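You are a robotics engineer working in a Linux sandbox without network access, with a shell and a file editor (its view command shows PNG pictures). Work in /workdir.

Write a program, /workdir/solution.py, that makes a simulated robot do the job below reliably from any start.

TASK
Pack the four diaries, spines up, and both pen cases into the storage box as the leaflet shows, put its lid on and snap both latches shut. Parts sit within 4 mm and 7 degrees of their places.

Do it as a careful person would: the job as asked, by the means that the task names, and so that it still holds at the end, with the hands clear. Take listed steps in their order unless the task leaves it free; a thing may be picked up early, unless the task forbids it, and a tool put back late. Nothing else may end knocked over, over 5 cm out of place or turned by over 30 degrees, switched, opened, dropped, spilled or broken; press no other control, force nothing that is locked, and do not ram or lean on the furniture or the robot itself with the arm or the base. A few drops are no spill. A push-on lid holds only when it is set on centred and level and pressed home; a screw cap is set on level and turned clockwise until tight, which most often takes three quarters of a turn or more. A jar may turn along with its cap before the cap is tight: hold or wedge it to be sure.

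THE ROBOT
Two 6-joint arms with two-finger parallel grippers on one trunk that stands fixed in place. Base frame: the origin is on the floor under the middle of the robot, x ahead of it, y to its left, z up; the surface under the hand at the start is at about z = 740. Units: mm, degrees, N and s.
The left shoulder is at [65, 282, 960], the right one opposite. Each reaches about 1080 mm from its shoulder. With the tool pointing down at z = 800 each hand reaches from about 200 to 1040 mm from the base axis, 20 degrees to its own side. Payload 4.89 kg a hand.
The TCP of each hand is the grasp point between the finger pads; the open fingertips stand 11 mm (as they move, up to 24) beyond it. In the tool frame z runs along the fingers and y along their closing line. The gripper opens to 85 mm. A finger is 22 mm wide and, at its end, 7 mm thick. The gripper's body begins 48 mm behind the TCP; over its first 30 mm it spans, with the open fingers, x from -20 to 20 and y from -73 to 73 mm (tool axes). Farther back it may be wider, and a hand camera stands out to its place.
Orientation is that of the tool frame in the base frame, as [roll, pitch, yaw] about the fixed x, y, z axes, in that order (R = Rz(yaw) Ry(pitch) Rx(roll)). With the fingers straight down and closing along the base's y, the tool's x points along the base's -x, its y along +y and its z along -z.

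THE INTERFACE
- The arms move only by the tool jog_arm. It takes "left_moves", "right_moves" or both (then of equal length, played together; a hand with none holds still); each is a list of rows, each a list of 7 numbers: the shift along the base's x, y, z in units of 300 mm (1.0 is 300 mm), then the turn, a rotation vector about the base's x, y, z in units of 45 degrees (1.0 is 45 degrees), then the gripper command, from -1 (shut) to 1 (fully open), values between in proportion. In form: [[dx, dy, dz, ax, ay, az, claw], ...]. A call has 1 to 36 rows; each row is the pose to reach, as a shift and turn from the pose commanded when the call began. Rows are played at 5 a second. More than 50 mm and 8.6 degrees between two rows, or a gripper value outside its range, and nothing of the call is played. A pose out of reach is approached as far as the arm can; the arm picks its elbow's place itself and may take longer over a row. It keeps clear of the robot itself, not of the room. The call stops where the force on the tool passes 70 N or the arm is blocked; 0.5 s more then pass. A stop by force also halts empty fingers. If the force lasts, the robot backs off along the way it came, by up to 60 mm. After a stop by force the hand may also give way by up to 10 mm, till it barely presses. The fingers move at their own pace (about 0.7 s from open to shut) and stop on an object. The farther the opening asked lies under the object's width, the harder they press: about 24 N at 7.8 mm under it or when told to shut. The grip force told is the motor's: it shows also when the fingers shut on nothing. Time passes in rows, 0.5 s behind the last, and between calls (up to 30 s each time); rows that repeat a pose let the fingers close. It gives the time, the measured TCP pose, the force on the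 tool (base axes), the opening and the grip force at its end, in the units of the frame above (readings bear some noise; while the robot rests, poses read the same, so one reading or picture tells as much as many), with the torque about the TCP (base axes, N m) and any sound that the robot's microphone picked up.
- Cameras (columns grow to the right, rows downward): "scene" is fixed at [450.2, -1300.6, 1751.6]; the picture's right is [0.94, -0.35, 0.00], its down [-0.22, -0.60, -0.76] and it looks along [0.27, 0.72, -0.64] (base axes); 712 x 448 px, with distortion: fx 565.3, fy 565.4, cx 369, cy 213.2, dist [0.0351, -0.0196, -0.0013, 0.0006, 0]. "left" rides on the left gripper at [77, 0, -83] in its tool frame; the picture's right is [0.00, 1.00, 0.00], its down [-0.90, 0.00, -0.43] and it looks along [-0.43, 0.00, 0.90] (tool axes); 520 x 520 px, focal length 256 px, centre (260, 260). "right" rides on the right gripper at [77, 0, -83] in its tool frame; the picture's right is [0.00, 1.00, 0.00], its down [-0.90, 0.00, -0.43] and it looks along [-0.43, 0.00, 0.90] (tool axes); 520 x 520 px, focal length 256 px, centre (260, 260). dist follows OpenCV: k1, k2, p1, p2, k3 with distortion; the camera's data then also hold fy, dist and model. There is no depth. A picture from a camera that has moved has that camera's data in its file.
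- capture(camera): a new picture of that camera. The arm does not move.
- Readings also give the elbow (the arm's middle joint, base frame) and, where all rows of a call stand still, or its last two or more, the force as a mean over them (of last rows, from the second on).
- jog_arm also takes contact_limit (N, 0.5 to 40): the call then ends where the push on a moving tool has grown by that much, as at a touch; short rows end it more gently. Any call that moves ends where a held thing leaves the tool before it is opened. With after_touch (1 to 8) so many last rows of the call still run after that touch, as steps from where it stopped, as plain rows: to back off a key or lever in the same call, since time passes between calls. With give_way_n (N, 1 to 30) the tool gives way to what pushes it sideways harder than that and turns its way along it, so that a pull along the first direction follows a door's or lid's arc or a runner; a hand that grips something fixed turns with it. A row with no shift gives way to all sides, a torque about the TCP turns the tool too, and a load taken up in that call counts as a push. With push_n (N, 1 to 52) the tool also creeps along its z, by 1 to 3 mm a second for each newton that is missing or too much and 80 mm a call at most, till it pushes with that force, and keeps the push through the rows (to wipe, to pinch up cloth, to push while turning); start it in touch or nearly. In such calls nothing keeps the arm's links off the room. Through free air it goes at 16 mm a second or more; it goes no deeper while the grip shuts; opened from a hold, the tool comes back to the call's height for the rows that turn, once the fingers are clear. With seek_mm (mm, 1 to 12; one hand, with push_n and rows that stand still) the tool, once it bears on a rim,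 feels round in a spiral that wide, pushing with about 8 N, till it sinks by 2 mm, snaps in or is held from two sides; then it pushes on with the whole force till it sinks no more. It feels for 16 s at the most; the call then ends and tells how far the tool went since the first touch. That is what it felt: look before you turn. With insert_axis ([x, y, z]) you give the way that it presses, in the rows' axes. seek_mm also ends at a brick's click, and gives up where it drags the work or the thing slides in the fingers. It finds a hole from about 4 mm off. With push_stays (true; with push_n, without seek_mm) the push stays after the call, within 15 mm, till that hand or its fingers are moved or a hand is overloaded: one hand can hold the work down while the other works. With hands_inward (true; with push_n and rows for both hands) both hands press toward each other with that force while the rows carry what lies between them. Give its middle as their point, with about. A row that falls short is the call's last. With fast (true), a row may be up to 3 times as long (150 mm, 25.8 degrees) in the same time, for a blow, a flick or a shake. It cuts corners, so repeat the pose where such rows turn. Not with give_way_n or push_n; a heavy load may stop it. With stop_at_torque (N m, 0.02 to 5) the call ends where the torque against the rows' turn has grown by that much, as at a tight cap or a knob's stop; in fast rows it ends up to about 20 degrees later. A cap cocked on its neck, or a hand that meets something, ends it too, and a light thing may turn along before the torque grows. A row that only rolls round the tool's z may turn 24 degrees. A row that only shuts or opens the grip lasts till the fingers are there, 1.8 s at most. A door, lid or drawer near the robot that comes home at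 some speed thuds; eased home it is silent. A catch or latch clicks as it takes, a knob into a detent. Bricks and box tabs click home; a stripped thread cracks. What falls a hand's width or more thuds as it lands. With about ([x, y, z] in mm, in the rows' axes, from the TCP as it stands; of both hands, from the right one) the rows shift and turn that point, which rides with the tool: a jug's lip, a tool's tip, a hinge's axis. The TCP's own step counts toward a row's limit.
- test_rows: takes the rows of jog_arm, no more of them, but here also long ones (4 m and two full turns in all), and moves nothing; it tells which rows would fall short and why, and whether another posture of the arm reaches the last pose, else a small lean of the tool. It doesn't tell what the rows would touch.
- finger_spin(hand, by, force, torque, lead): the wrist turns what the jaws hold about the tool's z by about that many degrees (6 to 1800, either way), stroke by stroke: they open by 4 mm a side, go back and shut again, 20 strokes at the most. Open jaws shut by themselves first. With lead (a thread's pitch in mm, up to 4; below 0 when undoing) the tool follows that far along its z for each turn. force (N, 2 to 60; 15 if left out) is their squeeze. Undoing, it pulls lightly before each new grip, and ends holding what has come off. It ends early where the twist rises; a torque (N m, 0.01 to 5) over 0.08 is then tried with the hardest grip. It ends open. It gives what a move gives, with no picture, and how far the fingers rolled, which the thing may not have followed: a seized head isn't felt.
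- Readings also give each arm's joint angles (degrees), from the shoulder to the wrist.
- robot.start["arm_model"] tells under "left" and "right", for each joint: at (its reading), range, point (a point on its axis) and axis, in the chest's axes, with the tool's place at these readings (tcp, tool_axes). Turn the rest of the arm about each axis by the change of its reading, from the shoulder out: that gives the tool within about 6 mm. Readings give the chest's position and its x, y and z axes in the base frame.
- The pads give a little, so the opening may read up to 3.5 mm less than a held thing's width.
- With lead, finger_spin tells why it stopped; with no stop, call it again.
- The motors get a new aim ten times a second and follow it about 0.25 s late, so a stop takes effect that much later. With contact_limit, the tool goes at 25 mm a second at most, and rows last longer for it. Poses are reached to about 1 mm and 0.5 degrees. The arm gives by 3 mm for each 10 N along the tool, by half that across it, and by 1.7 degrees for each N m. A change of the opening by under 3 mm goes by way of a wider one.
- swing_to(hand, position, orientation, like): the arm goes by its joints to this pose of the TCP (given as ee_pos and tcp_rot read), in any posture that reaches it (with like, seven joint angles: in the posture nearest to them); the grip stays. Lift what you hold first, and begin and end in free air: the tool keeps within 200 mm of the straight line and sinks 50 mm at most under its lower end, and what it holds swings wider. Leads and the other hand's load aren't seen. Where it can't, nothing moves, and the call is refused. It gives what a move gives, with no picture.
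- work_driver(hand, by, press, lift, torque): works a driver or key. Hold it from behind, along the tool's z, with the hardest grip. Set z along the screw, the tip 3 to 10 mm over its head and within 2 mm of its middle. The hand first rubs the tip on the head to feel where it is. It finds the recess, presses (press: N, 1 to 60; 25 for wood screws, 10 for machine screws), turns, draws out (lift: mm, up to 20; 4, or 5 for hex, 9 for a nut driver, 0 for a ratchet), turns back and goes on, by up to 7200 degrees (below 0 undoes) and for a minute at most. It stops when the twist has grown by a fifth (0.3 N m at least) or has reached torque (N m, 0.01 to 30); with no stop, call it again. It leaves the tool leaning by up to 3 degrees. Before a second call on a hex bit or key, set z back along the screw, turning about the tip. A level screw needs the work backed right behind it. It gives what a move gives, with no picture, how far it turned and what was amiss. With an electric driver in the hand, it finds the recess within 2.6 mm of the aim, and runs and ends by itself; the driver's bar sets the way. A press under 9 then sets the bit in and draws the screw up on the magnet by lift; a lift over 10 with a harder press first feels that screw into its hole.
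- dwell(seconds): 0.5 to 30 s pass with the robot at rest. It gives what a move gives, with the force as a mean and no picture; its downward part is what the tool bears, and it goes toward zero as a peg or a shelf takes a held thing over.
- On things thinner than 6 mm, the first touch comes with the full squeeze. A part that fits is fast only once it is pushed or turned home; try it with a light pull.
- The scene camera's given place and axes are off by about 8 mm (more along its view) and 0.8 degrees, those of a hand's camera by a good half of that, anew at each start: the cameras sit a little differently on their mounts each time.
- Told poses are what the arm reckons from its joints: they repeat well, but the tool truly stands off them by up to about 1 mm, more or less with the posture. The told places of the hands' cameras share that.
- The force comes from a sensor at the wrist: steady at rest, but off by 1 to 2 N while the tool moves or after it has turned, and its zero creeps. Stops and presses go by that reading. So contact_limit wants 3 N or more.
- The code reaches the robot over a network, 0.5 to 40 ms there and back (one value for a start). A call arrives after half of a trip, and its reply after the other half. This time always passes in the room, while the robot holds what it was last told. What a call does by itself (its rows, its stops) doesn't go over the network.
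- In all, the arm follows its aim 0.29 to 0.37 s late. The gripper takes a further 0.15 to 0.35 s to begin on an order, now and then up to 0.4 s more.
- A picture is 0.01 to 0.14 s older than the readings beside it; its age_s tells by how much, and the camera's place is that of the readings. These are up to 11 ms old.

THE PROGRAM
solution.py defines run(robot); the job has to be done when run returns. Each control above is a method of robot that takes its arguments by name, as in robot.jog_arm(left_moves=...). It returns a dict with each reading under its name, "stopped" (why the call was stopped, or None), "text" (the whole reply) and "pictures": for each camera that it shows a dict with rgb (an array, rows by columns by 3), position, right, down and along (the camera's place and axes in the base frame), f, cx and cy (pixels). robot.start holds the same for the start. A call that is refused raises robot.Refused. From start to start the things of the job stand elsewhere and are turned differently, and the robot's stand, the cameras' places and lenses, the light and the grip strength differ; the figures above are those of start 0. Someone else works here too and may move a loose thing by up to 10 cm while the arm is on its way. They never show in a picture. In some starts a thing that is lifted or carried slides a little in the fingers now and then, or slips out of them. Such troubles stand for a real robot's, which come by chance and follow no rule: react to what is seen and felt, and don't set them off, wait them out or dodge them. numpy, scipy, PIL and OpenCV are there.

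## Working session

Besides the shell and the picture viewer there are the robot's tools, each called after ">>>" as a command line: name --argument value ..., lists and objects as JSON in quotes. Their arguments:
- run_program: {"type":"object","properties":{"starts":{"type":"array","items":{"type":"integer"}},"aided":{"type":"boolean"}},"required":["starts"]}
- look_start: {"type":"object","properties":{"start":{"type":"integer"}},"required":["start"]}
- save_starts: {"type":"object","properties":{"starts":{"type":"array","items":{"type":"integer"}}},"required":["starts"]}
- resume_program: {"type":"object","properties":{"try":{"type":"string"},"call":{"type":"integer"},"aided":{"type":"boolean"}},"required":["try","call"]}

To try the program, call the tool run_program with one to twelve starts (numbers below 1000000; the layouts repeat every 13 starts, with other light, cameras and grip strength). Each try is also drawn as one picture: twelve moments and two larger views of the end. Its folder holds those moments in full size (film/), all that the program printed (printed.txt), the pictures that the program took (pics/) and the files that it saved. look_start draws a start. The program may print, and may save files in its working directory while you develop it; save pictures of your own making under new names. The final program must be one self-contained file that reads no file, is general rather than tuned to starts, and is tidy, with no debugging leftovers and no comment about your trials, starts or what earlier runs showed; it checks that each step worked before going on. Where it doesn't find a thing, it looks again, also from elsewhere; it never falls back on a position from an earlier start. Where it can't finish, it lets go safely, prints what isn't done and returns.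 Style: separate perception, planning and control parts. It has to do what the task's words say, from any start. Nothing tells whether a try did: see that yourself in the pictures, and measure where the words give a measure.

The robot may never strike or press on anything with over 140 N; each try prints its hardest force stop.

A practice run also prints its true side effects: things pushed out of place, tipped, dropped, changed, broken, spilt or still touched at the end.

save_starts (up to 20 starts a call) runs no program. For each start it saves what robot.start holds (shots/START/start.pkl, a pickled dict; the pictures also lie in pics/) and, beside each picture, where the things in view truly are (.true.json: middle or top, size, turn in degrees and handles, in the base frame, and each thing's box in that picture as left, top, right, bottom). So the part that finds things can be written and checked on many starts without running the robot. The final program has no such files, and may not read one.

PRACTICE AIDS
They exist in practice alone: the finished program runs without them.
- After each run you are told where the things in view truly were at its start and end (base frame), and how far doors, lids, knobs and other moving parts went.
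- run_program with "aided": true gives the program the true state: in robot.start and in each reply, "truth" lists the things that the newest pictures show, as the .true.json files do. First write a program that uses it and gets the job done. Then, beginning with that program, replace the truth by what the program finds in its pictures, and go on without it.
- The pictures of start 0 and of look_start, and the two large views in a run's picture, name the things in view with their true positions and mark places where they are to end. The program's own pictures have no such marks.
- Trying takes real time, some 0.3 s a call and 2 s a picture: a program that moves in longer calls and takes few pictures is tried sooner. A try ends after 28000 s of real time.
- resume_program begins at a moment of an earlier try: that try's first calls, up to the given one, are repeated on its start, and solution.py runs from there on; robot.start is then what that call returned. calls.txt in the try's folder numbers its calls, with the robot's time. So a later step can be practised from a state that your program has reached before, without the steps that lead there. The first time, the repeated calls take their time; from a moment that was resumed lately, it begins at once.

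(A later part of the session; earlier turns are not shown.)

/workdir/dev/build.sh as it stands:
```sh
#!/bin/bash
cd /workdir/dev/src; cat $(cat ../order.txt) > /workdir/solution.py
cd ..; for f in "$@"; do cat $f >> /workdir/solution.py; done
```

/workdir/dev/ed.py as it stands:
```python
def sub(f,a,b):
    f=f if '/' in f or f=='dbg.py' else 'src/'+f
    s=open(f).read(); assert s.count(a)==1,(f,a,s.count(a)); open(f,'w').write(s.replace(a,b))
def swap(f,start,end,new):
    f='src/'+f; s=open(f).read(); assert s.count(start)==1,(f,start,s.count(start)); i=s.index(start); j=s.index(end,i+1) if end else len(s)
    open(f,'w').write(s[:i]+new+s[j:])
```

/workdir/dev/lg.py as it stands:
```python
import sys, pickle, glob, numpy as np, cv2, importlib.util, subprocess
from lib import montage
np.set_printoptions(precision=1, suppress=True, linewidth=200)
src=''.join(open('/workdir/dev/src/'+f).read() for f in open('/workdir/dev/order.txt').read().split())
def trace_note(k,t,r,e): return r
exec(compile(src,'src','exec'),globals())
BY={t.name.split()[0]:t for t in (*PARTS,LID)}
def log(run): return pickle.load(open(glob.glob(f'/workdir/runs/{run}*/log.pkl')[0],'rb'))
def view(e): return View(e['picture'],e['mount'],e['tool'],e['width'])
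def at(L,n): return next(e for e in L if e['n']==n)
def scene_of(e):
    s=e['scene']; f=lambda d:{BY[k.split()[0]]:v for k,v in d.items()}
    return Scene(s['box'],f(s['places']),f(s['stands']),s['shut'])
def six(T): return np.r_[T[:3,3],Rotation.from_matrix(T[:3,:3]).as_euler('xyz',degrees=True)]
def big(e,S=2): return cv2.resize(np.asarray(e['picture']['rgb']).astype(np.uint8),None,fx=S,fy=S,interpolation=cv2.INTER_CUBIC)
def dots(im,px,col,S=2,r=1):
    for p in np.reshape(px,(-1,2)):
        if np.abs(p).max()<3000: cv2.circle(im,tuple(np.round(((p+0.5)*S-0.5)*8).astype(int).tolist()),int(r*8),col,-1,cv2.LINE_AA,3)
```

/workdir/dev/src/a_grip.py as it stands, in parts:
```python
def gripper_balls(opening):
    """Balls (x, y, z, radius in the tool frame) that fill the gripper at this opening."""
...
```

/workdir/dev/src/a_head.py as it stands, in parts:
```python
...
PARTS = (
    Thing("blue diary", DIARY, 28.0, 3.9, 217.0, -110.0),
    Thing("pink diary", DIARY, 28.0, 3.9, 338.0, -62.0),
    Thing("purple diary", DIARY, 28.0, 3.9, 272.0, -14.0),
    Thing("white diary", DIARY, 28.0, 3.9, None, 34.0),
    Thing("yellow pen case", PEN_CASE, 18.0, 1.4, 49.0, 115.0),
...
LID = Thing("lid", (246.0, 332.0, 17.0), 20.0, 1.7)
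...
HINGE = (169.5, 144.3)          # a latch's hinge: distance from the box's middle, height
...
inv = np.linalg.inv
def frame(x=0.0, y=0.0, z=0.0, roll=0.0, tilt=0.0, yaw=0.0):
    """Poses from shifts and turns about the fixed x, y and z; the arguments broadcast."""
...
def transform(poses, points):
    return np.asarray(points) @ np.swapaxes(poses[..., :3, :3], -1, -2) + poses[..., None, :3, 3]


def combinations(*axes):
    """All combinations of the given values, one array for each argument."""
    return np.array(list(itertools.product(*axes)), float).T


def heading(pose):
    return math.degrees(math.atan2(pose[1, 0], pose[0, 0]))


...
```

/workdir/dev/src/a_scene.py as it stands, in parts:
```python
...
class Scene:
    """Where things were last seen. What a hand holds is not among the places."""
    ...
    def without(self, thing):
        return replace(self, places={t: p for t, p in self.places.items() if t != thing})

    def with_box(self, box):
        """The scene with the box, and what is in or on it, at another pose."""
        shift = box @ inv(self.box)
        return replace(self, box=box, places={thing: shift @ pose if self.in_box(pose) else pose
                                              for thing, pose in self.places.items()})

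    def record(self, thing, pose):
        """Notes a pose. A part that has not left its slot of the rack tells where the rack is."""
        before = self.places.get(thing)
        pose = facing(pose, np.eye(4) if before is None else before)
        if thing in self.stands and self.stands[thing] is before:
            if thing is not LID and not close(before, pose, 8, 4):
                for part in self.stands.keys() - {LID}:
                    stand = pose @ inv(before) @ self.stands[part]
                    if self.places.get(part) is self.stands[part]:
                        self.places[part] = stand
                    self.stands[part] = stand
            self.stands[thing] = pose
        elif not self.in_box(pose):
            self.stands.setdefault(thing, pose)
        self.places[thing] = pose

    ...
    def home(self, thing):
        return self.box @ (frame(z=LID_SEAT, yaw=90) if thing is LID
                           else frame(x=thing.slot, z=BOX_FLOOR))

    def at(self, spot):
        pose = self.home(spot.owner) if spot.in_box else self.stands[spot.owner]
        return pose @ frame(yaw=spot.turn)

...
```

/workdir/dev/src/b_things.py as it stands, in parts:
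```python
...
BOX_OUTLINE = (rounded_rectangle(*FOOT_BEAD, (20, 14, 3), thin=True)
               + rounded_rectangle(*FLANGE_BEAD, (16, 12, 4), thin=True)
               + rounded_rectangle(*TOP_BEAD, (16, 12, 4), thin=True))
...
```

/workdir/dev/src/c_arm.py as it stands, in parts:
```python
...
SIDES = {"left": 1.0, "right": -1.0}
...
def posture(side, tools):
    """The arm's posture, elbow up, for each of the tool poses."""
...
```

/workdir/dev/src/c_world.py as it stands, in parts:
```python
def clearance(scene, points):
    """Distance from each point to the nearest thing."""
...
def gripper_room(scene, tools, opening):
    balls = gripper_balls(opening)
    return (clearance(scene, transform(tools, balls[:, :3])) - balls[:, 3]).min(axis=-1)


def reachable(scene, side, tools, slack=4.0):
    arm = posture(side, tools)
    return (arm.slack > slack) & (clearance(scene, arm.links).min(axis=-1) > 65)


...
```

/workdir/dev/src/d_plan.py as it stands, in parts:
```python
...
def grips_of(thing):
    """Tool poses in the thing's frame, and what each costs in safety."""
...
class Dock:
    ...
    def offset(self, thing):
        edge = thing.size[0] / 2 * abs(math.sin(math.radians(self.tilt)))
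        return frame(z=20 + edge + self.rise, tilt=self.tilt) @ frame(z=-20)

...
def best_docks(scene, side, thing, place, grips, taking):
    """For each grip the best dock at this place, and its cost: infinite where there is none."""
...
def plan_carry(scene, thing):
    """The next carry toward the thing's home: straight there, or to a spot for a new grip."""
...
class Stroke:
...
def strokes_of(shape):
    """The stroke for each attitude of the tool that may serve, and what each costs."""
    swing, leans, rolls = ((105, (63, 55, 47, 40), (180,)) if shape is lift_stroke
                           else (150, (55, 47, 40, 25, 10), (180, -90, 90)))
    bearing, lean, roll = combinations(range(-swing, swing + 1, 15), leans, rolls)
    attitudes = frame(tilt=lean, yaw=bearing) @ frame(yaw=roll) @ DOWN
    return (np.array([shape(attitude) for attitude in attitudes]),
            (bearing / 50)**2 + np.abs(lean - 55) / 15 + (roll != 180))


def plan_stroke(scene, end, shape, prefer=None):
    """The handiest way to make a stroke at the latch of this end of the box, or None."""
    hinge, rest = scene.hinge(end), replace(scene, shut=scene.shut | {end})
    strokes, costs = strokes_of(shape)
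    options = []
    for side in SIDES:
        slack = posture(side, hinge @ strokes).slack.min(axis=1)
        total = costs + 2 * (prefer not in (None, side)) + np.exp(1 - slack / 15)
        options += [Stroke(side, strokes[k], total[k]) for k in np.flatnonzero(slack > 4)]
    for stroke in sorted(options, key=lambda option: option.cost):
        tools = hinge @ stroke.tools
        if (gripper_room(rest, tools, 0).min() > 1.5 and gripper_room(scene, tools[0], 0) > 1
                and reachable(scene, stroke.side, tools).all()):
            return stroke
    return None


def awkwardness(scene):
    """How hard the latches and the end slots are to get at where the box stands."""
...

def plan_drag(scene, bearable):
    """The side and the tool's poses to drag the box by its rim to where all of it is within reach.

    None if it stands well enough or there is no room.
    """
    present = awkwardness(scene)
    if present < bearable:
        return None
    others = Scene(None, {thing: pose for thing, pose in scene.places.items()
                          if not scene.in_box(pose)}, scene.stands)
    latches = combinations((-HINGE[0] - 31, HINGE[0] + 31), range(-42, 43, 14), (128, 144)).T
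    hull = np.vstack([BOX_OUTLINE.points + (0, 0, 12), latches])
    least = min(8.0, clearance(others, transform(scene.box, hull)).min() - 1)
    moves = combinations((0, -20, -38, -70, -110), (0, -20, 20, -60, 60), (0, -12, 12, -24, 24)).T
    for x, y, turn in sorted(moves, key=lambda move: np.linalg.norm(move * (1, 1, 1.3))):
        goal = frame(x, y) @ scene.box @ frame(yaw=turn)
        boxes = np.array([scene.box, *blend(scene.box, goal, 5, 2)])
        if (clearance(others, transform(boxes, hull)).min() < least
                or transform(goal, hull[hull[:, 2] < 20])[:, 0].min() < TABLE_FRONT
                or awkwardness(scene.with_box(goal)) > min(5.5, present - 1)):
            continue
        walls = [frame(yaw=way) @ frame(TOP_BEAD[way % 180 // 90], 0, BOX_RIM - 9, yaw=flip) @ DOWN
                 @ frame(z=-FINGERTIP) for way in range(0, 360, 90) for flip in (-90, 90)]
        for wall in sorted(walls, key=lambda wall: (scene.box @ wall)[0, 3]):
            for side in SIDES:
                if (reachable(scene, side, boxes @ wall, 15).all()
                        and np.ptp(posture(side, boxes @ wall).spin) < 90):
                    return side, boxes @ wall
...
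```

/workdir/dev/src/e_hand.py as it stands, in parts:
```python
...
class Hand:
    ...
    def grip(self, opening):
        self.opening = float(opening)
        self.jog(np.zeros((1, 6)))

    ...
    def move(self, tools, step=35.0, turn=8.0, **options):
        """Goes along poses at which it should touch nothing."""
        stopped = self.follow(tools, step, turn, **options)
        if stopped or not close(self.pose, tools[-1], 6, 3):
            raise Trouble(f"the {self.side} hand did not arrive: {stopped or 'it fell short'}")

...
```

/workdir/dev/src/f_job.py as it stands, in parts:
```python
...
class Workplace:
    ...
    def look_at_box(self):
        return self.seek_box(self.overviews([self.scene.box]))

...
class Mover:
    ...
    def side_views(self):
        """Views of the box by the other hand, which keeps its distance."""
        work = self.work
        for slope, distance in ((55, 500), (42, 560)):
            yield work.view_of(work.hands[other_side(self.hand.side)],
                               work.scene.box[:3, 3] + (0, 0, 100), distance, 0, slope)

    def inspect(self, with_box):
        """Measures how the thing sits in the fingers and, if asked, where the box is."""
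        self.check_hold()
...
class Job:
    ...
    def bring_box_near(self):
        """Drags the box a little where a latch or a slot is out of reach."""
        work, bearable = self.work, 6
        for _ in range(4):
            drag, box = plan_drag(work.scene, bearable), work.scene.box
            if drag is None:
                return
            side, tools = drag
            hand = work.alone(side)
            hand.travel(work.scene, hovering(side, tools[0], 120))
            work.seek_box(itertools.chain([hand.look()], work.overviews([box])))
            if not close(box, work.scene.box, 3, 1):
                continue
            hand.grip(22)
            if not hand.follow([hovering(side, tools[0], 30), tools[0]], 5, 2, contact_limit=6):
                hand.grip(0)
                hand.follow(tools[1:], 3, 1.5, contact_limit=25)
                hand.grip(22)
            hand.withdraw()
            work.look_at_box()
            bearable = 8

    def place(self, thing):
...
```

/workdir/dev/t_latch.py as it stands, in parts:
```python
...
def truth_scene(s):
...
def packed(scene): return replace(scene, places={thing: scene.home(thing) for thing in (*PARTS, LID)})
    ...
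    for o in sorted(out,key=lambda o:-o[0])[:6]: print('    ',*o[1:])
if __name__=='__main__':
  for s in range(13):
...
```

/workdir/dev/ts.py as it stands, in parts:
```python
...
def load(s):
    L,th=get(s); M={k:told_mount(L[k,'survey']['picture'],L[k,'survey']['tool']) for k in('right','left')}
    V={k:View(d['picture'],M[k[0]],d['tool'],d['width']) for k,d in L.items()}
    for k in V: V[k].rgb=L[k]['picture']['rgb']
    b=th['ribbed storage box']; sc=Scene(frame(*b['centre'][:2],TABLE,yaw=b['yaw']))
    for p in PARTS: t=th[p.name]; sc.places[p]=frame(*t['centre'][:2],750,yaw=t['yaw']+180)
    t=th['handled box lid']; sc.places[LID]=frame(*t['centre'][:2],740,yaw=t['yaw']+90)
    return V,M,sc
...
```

```bash
cd /workdir/dev; python - <<'EOF'
from lg import *
import os
seen=set()
for d in sorted(glob.glob('/workdir/runs/*/log.pkl'))[::-1]:
    s=int(d.split('start')[1].split('/')[0])%13
    if s in seen: continue
    try: L=pickle.load(open(d,'rb')); T=L[-1]['truth']
    except Exception as ex: continue
    if 'packing leaflet' in T:
        seen.add(s); v=T['packing leaflet']; b=L[0]['truth']['ribbed storage box']
        print(s,d,v['centre'],v['size'],v['yaw'],v.get('tilt'),'box',b['centre'],b['yaw'], [k for k in T if not any(w in k for w in('diary','case','latch','lid','box','rack','leaflet'))])
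EOF
cat /workdir/shots/0/pics/000_scene.true.json | head -c 600; ls /workdir/shots
```

```text
8 /workdir/runs/020_start8/log.pkl [1184.0, -115.0, 873.0] [420.0, 193.0, 265.0] -89.0 0 box [834.0, -187.0, 822.0] 168.0 []
7 /workdir/runs/020_start7/log.pkl [1191.0, -105.0, 873.0] [420.0, 193.0, 265.0] -87.0 0 box [887.0, -154.0, 822.0] 102.0 []
6 /workdir/runs/020_start6/log.pkl [1143.0, -175.0, 873.0] [420.0, 193.0, 265.0] -85.0 0 box [826.0, -146.0, 822.0] 100.0 []
2 /workdir/runs/020_start2/log.pkl [1098.0, -111.0, 873.0] [420.0, 193.0, 265.0] -91.0 0 box [773.0, -190.0, 822.0] -90.0 []
12 /workdir/runs/020_start12/log.pkl [1182.0, -161.0, 873.0] [420.0, 193.0, 265.0] -96.0 0 box [852.0, -243.0, 822.0] -168.0 []
0 /workdir/runs/020_start0/log.pkl [1172.0, -91.0, 873.0] [420.0, 193.0, 265.0] -88.0 0 box [856.0, -67.0, 822.0] -8.0 []
5 /workdir/runs/016_start5/log.pkl [1119.0, -175.0, 873.0] [420.0, 193.0, 265.0] -78.0 0 box [803.0, -203.0, 822.0] -103.0 []
4 /workdir/runs/015_start4/log.pkl [1190.0, -378.0, 873.0] [420.0, 193.0, 265.0] -94.0 0 box [791.0, -246.0, 822.0] -95.0 []
3 /workdir/runs/015_start3/log.pkl [1101.0, -182.0, 873.0] [420.0, 193.0, 265.0] -88.0 0 box [811.0, -331.0, 822.0] 88.0 []
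1 /workdir/runs/015_start1/log.pkl [1164.0, -142.0, 873.0] [420.0, 193.0, 265.0] -90.0 0 box [835.0, -160.0, 822.0] 85.0 []
{"time_s": 0.0, "things": [{"name": "ribbed storage box", "centre": [856.0, -67.0, 822.0], "size": [345.0, 236.0, 165.0], "yaw": -8.0, "tilt": 0, "foot_top_z": [740.0, 905.0], "box": [297, 116, 425, 215]}, {"name": "blue diary", "centre": [781.0, 215.0, 812.0], "size": [28.0, 170.0, 124.0], "yaw": -168.0, "tilt": 0, "foot_top_z": [750.0, 874.0], "box": [291, 96, 326, 155]}, {"name": "pink diary", "centre": [927.0, 245.0, 812.0], "size": [28.0, 170.0, 124.0], "yaw": -168.0, "tilt": 0, "foot_top_z": [750.0, 874.0], "box": [333, 84, 366, 141]}, {"name": "purple diary", "centre": [729.0, 205.0, 810
1
10
103
11
12
13
19
2
25
3
32
4
45
5
6
7
8
9
```

View /workdir/runs/020_start12/film.png

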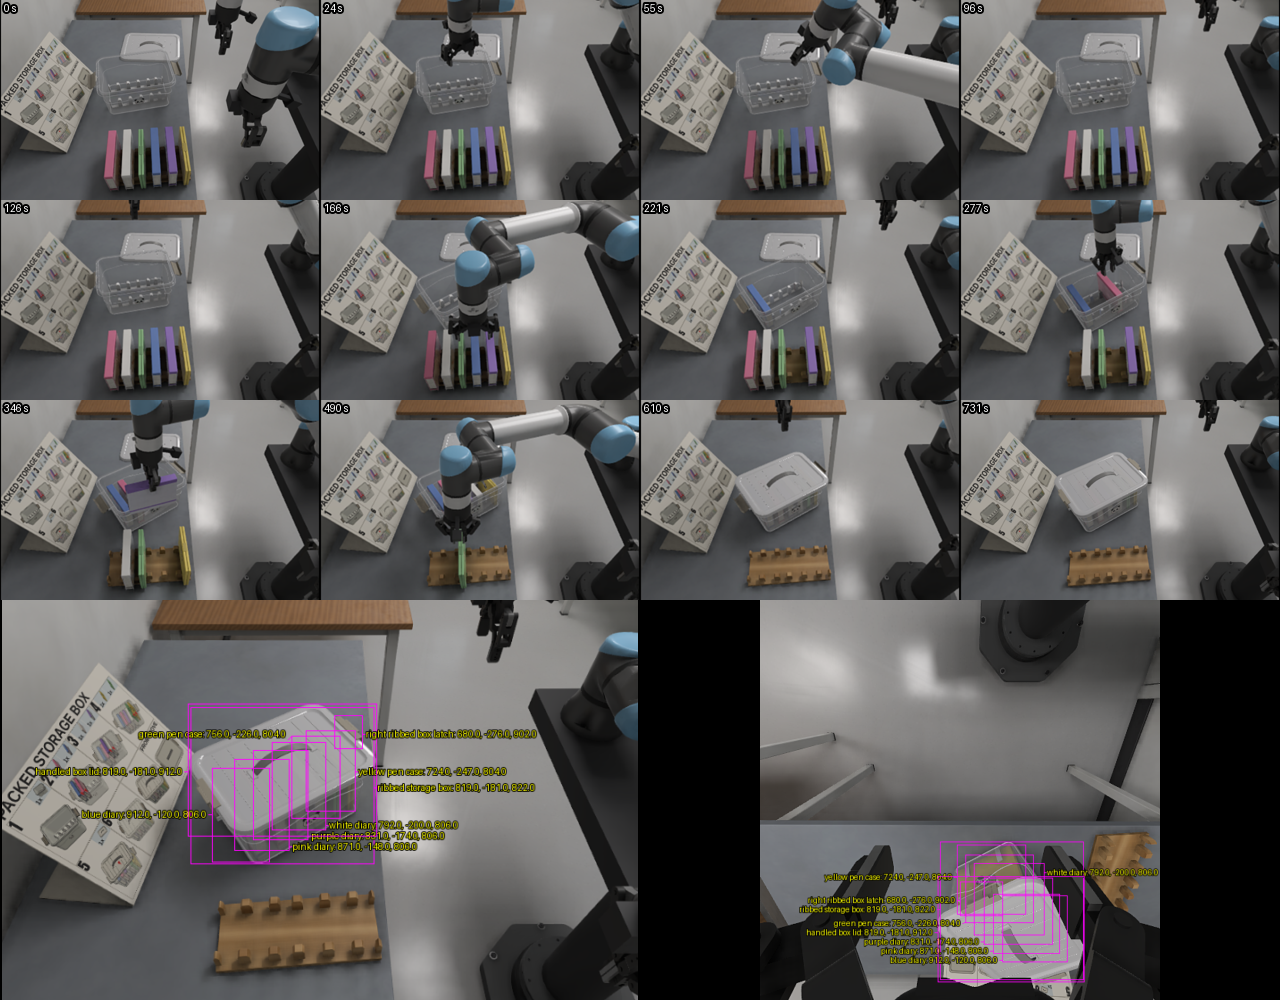

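```bash
cd /workdir/dev; python - <<'EOF'
from ed import *
sub('d_plan.py','''    swing, leans, rolls = ((105, (63, 55, 47, 40), (180,)) if shape is lift_stroke
                           else (150, (55, 47, 40, 25, 10), (180, -90, 90)))
    bearing, lean, roll = combinations(range(-swing, swing + 1, 15), leans, rolls)
''','''    leans = (63, 55, 47, 40) if shape is lift_stroke else (55, 47, 40, 25)
    bearing, lean, roll = combinations(np.arange(-90, 91, 7.5), leans, (180, -90, 90))
''')
swap('d_plan.py','def plan_stroke','def plan_drag','''def plan_stroke(scene, end, shape, prefer=None, margin=2.0):
    """The handiest way to make a stroke at the latch of this end of the packed box, or None."""
    hinge, scene = scene.hinge(end), scene.packed()
    rest = replace(scene, shut=scene.shut | {end})
    strokes, costs = strokes_of(shape)
    options = []
    for side in SIDES:
        slack = posture(side, hinge @ strokes).slack.min(axis=1)
        total = costs + 2 * (prefer not in (None, side)) + np.exp(1 - slack / 15)
        options += [Stroke(side, strokes[k], total[k]) for k in np.flatnonzero(slack > margin)]
    for stroke in sorted(options, key=lambda option: option.cost):
        tools = hinge @ stroke.tools
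        if (gripper_room(rest, tools, 0).min() > 3 and gripper_room(scene, tools[0], 0) > 1
                and reachable(scene, stroke.side, tools, margin).all()):
            return stroke
    return None


def within_reach(scene, margin):
    """Whether the hands get at the latches, with so much to spare, and at the end slots."""
    def least_cost(part, side):
        grips, costs = grips_of(part)
        return min(costs + best_docks(Scene(scene.box), side, part, scene.home(part), grips, False)[1])

    return (all(plan_stroke(scene, end, shape, None, margin)
                for end in (1, -1) for shape in (press_stroke, lift_stroke))
            and all(any(least_cost(part, side) < 10 - margin / 8 for side in SIDES)
                    for part in PARTS if abs(part.slot) > 100))


''')
sub('d_plan.py','''def plan_drag(scene, bearable):
    """The side and the tool's poses to drag the box by its rim to where all of it is within reach.

    None if it stands well enough or there is no room.
    """
    present = awkwardness(scene)
    if present < bearable:
        return None
''','''def plan_drag(scene):
    """The side and the tool's poses to drag the box by its rim, as little as will bring all of
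    it well within reach. None if there is no room."""
''')
sub('d_plan.py','''                or awkwardness(scene.with_box(goal)) > min(5.5, present - 1)):''','''                or not within_reach(scene.with_box(goal), 20)):''')
sub('d_plan.py','''    moves = combinations((0, -20, -38, -70, -110), (0, -20, 20, -60, 60), (0, -12, 12, -24, 24)).T
    for x, y, turn in sorted(moves, key=lambda move: np.linalg.norm(move * (1, 1, 1.3))):''','''    moves = combinations((0, -20, -36, -70, -110), (0, -20, 20, -60, 60), (0, -12, 12, -24, 24)).T
    for x, y, turn in sorted(moves[1:], key=lambda move: np.linalg.norm(move * (1, 1, 1.3))):''')
sub('a_scene.py','''    def record(self''','''    def packed(self):
        return replace(self, places={thing: self.home(thing) for thing in (*PARTS, LID)})

    def record(self''')
sub('f_job.py','''        work, bearable = self.work, 6
        for _ in range(4):
            drag, box = plan_drag(work.scene, bearable), work.scene.box
            if drag is None:
                return
            side, tools = drag
''','''        work = self.work
        for _ in range(4):
            drag = None if within_reach(work.scene, 8) else plan_drag(work.scene)
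            if drag is None:
                return
            (side, tools), box = drag, work.scene.box
''')
sub('f_job.py','''            work.look_at_box()
            bearable = 8
''','''            work.look_at_box()
''')
EOF
cat > tp.py <<'EOF'
import sys,time
from t_latch import *
def desc(g):
    tip=g[:3,3]+24*g[:3,2]
    return f"lean {math.degrees(math.atan2(g[1,2],-g[2,2])):4.0f} tl {math.degrees(math.asin(g[0,2])):3.0f} off {tip[1]:4.0f} z {tip[2]:4.0f} cam {np.sign(g[1,0]):2.0f} camz {(g@[77,0,-83,1])[2]:4.0f}"
def simulate(sc,parts=True,verbose=True):
    t0=time.time(); d=None if within_reach(sc,8) else plan_drag(sc); ok=True
    if d:
        b=sc.box; sc=sc.with_box(d[1][-1]@inv(d[1][0])@sc.box); print('   drag',d[0],sc.box[:2,3]-b[:2,3],round(heading(inv(b)@sc.box)),round(time.time()-t0,1),'s')
    elif not within_reach(sc,8): print('   NO DRAG',round(time.time()-t0,1))
    for p in (*PARTS,LID) if parts else ():
        for hop in range(3):
            t0=time.time(); c=plan_carry(sc,p)
            if c is None: print('  ',p.name,'NONE'); ok=False; break
            goal=sc.at(c.goal); d,k=best_docks(sc.without(p),c.side,p,goal,c.grip[None],False)
            if verbose and (c.cost>5.5 or hop): print(f'   {p.name[:6]:6} {c.side:5} cost {c.cost:4.1f} {desc(c.grip)} take {c.dock.tilt},{c.dock.spare} put {d[0].tilt},{d[0].rise} -> {c.goal.owner.name[:5]} {c.goal.in_box} {c.goal.turn} room {gripper_room(sc.without(p),goal@d[0].offset(p)@c.grip,p.grip+5):.1f} t {time.time()-t0:.1f}')
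            sc.places[p]=goal
            if c.goal.owner==p and c.goal.in_box: break
        sc.places[p]=sc.home(p)
    for end in(1,-1):
        for sh in(lift_stroke,press_stroke):
            st=plan_stroke(sc,end,sh)
            if st is None: print('   latch',end,sh.__name__,'NONE'); ok=False; continue
            z=st.tools[0,:3,2]; T=sc.hinge(end)@st.tools; B=gripper_balls(0); P=transform(T,B[:,:3])
            if verbose and abs(z[1])>.3: print('   latch',end,sh.__name__,st.side,'az',round(math.degrees(math.atan2(-z[1],-z[0]))),'lean',round(math.degrees(math.acos(-z[2]))),'x',st.tools[0,:3,0],'slack',posture(st.side,T).slack.min().round(),'room',gripper_room(replace(sc.packed(),shut=frozenset({end})),T,0).min().round(1),'far',(P[...,0]+B[:,3]-0.58*(P[...,2]-740)).max().round())
    return ok
if __name__=='__main__':
  for s in map(int,sys.argv[1:]):
    sc,_=truth_scene(s); print('== layout',s,sc.box[:2,3],round(heading(sc.box))); simulate(sc)
EOF
python tp.py 0 8 12 1 2 3 4 5 6 7 9 10 11
```

```text
== layout 0 [856. -67.] -8
   drag left [-0.  0.] -24 0.9 s
   white  right cost  0.1 lean    7 tl   0 off    0 z   98 cam  1 camz  214 take 0,11 put 0,0 -> white True 0 room 4.0 t 0.4
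   yellow right cost  5.8 lean   -7 tl   0 off    0 z  104 cam  1 camz  201 take 0,11 put 5,0 -> yello True 180 room 0.1 t 0.8
   green  right cost  0.1 lean    7 tl   0 off    0 z   94 cam  1 camz  210 take 0,11 put 0,0 -> green True 0 room 4.0 t 0.6
   latch 1 lift_stroke right az -75 lean 55 x [-1.  -0.3  0. ] slack 37.0 room 8.6 far 950.0
   latch 1 press_stroke right az -90 lean 47 x [-0.  -0.7 -0.7] slack 20.0 room 6.7 far 978.0
== layout 8 [ 834. -187.] 168
   drag left [-20.   0.] -12 0.6 s
   blue d right cost  5.8 lean   21 tl   0 off    0 z   98 cam  1 camz  225 take 0,11 put 0,0 -> pink  True 180 room 15.1 t 5.0
   blue d right cost  2.9 lean    0 tl   0 off    0 z  108 cam  1 camz  215 take 0,11 put 5,0 -> blue  True 0 room 3.1 t 0.6
   pink d right cost  0.0 lean    0 tl   0 off    0 z   98 cam  1 camz  205 take 0,11 put 0,0 -> pink  True 0 room 4.0 t 0.5
   latch -1 lift_stroke right az -75 lean 55 x [-1.  -0.3  0. ] slack 19.0 room 8.6 far 928.0
   latch -1 press_stroke right az -90 lean 47 x [-0.  -0.7 -0.7] slack 29.0 room 6.7 far 952.0
== layout 12 [ 852. -243.] -168
   drag right [-36.  60.] 24 2.8 s
   pink d left  cost  5.7 lean   14 tl   0 off  -10 z   98 cam  1 camz  220 take -6,11 put 5,0 -> pink  True 0 room 12.0 t 0.3
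   latch -1 lift_stroke left az 60 lean 55 x [ 0.3  0.5 -0.8] slack 12.0 room 4.3 far 919.0
   latch -1 press_stroke left az 82 lean 55 x [-1.   0.1  0. ] slack 21.0 room 6.1 far 932.0
== layout 1 [ 835. -160.] 85
   blue d left  cost  5.9 lean  -14 tl   0 off    0 z   98 cam  1 camz  183 take 0,11 put 0,0 -> white True 0 room 11.8 t 6.3
   blue d right cost  2.9 lean    0 tl   0 off    0 z  108 cam  1 camz  215 take 0,11 put 5,0 -> blue  True 0 room 3.1 t 1.2
   pink d left  cost  5.8 lean  -21 tl   0 off   10 z   98 cam  1 camz  170 take -6,11 put 5,0 -> pink  True 0 room 10.6 t 0.6
== layout 2 [ 773. -190.] -90
== layout 3 [ 811. -331.] 88
   pink d right cost  0.0 lean    0 tl   0 off    0 z   98 cam  1 camz  205 take 0,11 put 0,0 -> pink  True 0 room 4.0 t 0.4
== layout 4 [ 791. -246.] -95
   pink d right cost  0.0 lean    0 tl   0 off    0 z   98 cam -1 camz  205 take 0,11 put 0,0 -> pink  True 0 room 4.0 t 0.7
   white  right cost  0.0 lean    0 tl   0 off    0 z   98 cam -1 camz  205 take 0,11 put 0,0 -> white True 0 room 4.0 t 0.6
== layout 5 [ 803. -203.] -103
== layout 6 [ 826. -146.] 100
   blue d right cost  2.9 lean    0 tl   0 off    0 z  108 cam  1 camz  215 take 0,11 put 5,0 -> blue  True 0 room 3.1 t 0.6
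   pink d left  cost  7.1 lean  -21 tl   0 off    0 z   98 cam -1 camz  225 take -6,11 put 0,0 -> white True 0 room 15.1 t 2.3
   pink d right cost  0.0 lean    0 tl   0 off    0 z   98 cam  1 camz  205 take 0,11 put 0,0 -> pink  True 0 room 4.0 t 0.3
== layout 7 [ 887. -154.] 102
   pink d right cost  0.0 lean    0 tl   0 off    0 z   98 cam  1 camz  205 take 0,11 put 0,0 -> pink  True 0 room 4.0 t 0.3
   latch -1 lift_stroke right az -22 lean 55 x [ 0.5 -0.2 -0.8] slack 87.0 room 13.6 far 874.0
   latch -1 press_stroke right az -22 lean 55 x [ 0.5 -0.2 -0.8] slack 66.0 room 5.4 far 879.0
== layout 9 [ 838. -192.] -68
   pink d right cost  0.0 lean    0 tl   0 off    0 z   98 cam -1 camz  205 take 0,11 put 0,0 -> pink  True 0 room 4.0 t 0.8
   white  right cost  0.0 lean    0 tl   0 off    0 z   98 cam -1 camz  205 take 0,11 put 0,0 -> white True 0 room 4.0 t 0.5
   latch 1 lift_stroke right az -22 lean 55 x [ 0.5 -0.2 -0.8] slack 42.0 room 13.6 far 871.0
   latch 1 press_stroke right az -30 lean 55 x [ 0.5 -0.3 -0.8] slack 61.0 room 5.4 far 869.0
== layout 10 [ 796. -246.] 93
== layout 11 [ 836. -167.] -81
```

```bash
cd /workdir/dev; cat > t2.py <<'EOF'
from t_latch import *
def best_slack(scene,end,shape):
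    hinge, scene = scene.hinge(end), scene.packed(); rest = replace(scene, shut=scene.shut | {end})
    strokes, costs = strokes_of(shape); best=(-99,)
    ok=OK.setdefault(shape,(gripper_room(rest,hinge@strokes,0).min(1)>3)&(gripper_room(scene,hinge@strokes[:,0],0)>1)) if shape not in OK else OK[shape]
    for side in SIDES:
        sl=np.where(ok,posture(side,hinge@strokes).slack.min(1),-99); k=sl.argmax(); z=strokes[k][0,:3,2]
        best=max(best,(round(sl[k]),side[0],round(math.degrees(math.atan2(-z[1],-z[0]))),round(math.degrees(math.acos(-z[2])))))
    return best
OK={}
sc,_=truth_scene(12)
others = Scene(None, sc.places, sc.stands)
latches = combinations((-HINGE[0] - 31, HINGE[0] + 31), range(-42, 43, 14), (128, 144)).T
hull = np.vstack([BOX_OUTLINE.points + (0, 0, 12), latches])
for x,y,t in [(0,0,0),(-45,0,0),(-45,0,-15),(-45,0,-27),(-40,22,-27),(-32,32,-27),(-45,0,15),(-45,0,27),(-32,32,27),(-40,22,27),(-36,60,24)]:
    g=frame(x,y)@sc.box@frame(yaw=t); s=sc.with_box(g)
    print(x,y,t,clearance(others,transform(g,hull)).min().round(),transform(g,hull[hull[:,2]<20])[:,0].min().round(),best_slack(s,-1,lift_stroke),best_slack(s,-1,press_stroke),within_reach(s,20),within_reach(s,8))
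for sh in OK:
    S,_=strokes_of(sh); z=S[:,0,:3,2]; az=np.degrees(np.arctan2(-z[:,1],-z[:,0])).round(1); le=np.degrees(np.arccos(-z[:,2])).round()
    print(sh.__name__,[(a,l,k%3) for k,(a,l,o) in enumerate(zip(az.tolist(),le.tolist(),OK[sh])) if o and a<-70])
EOF
python t2.py
```

```text
0 0 0 14.0 707.0 (-99, 'r', -90, 63) (-99, 'r', -90, 55) False False
-45 0 0 14.0 662.0 (-70, 'l', 83, 63) (-97, 'r', -90, 25) False False
-45 0 -15 14.0 671.0 (-33, 'r', -90, 40) (-53, 'r', -90, 47) False False
-45 0 -27 14.0 660.0 (19, 'r', -90, 40) (0, 'r', -90, 55) False False
-40 22 -27 14.0 665.0 (16, 'r', -90, 40) (-2, 'r', -90, 55) False False
-32 32 -27 14.0 673.0 (9, 'r', -90, 40) (-10, 'r', -90, 55) False False
-45 0 15 14.0 655.0 (8, 'l', 83, 63) (-32, 'l', 90, 55) False False
-45 0 27 14.0 655.0 (69, 'l', 83, 63) (28, 'l', 90, 55) True True
-32 32 27 14.0 668.0 (71, 'l', 83, 63) (29, 'l', 90, 55) True True
-40 22 27 14.0 660.0 (74, 'l', 83, 63) (33, 'l', 90, 55) True True
-36 60 24 14.0 663.0 (70, 'l', 83, 63) (29, 'l', 90, 55) True True
lift_stroke [(-90.0, 40.0, 2), (-82.5, 63.0, 2), (-82.5, 40.0, 2), (-75.0, 63.0, 2), (-75.0, 55.0, 2), (-75.0, 47.0, 2), (-75.0, 40.0, 2)]
press_stroke [(-90.0, 55.0, 1), (-90.0, 55.0, 2), (-90.0, 47.0, 0), (-90.0, 47.0, 1), (-90.0, 47.0, 2), (-90.0, 40.0, 0), (-90.0, 40.0, 1), (-90.0, 40.0, 2), (-90.0, 25.0, 0), (-90.0, 25.0, 1), (-90.0, 25.0, 2), (-82.5, 55.0, 1), (-82.5, 55.0, 2), (-82.5, 47.0, 0), (-82.5, 47.0, 1), (-82.5, 47.0, 2), (-82.5, 40.0, 0), (-82.5, 40.0, 1), (-82.5, 40.0, 2), (-82.5, 25.0, 0), (-82.5, 25.0, 1), (-82.5, 25.0, 2), (-75.0, 55.0, 1), (-75.0, 55.0, 2), (-75.0, 47.0, 0), (-75.0, 47.0, 1), (-75.0, 47.0, 2), (-75.0, 40.0, 0), (-75.0, 40.0, 1), (-75.0, 40.0, 2), (-75.0, 25.0, 0), (-75.0, 25.0, 1), (-75.0, 25.0, 2)]
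```

```bash
cd /workdir/dev; python - <<'EOF'
from ed import *
sub('d_plan.py','''    moves = combinations((0, -20, -36, -70, -110), (0, -20, 20, -60, 60), (0, -12, 12, -24, 24)).T
    for x, y, turn in sorted(moves[1:], key=lambda move: np.linalg.norm(move * (1, 1, 1.3))):
        goal = frame(x, y) @ scene.box @ frame(yaw=turn)
''','''    moves = itertools.product((0, 20, 42, 75, 110), (0, -14, 14, -21, 21, -27, 27, -45, 45),
                              (0, -35, 35, -70, 70, -100, 100))
    for way, turn, aside in sorted(moves, key=lambda move: (move[0] / 50)**4 + (move[1] / 30)**4):
        goal = frame(*-way * frame(yaw=aside)[:2, 0]) @ scene.box @ frame(yaw=turn)
''')
sub('d_plan.py','''    moves = itertools.product((0, 20, 42, 75, 110), (0, -14, 14, -21, 21, -27, 27, -45, 45),
                              (0, -35, 35, -70, 70, -100, 100))
''','''    moves = [(way, turn, aside) for way in (0, 20, 42, 75, 110)
             for turn in (0, -14, 14, -21, 21, -27, 27, -45, 45)
             for aside in ((0, -35, 35, -70, 70, -100, 100) if way else (0,))]
''')
EOF
python tp.py 0 8 12; ./build.sh dbg.py
```

```text
== layout 0 [856. -67.] -8
   drag left [-20.   0.] -21 1.1 s
   white  right cost  0.1 lean    7 tl   0 off    0 z   98 cam  1 camz  214 take 0,11 put 0,0 -> white True 0 room 4.0 t 0.5
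   green  right cost  0.0 lean    0 tl   0 off    0 z   94 cam  1 camz  201 take 0,11 put 0,0 -> green True 0 room 4.0 t 0.6
   latch 1 lift_stroke right az -75 lean 55 x [-1.  -0.3  0. ] slack 38.0 room 8.6 far 937.0
   latch 1 press_stroke right az -90 lean 47 x [-0.  -0.7 -0.7] slack 25.0 room 6.7 far 964.0
== layout 8 [ 834. -187.] 168
   drag left [0. 0.] -14 0.7 s
   blue d right cost  5.8 lean   21 tl   0 off    0 z   98 cam  1 camz  225 take 0,11 put 0,0 -> pink  True 180 room 15.1 t 5.2
   blue d right cost  2.9 lean    0 tl   0 off    0 z  108 cam  1 camz  215 take 0,11 put 5,0 -> blue  True 0 room 3.1 t 0.5
   pink d right cost  0.9 lean  -21 tl   0 off    0 z   98 cam -1 camz  225 take 0,11 put 0,0 -> pink  True 0 room 4.0 t 0.4
   latch -1 lift_stroke right az -83 lean 63 x [-1.  -0.1  0. ] slack 50.0 room 7.2 far 942.0
   latch -1 press_stroke right az -90 lean 47 x [-0.  -0.7 -0.7] slack 18.0 room 6.7 far 968.0
== layout 12 [ 852. -243.] -168
   drag right [-42.  -0.] 27 4.2 s
   pink d right cost  0.0 lean    0 tl   0 off    0 z   98 cam  1 camz  205 take 0,11 put 0,0 -> pink  True 0 room 4.0 t 0.5
   latch -1 lift_stroke left az 60 lean 55 x [ 0.3  0.5 -0.8] slack 18.0 room 4.3 far 902.0
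   latch -1 press_stroke left az 82 lean 55 x [-1.   0.1  0. ] slack 19.0 room 6.1 far 918.0
```

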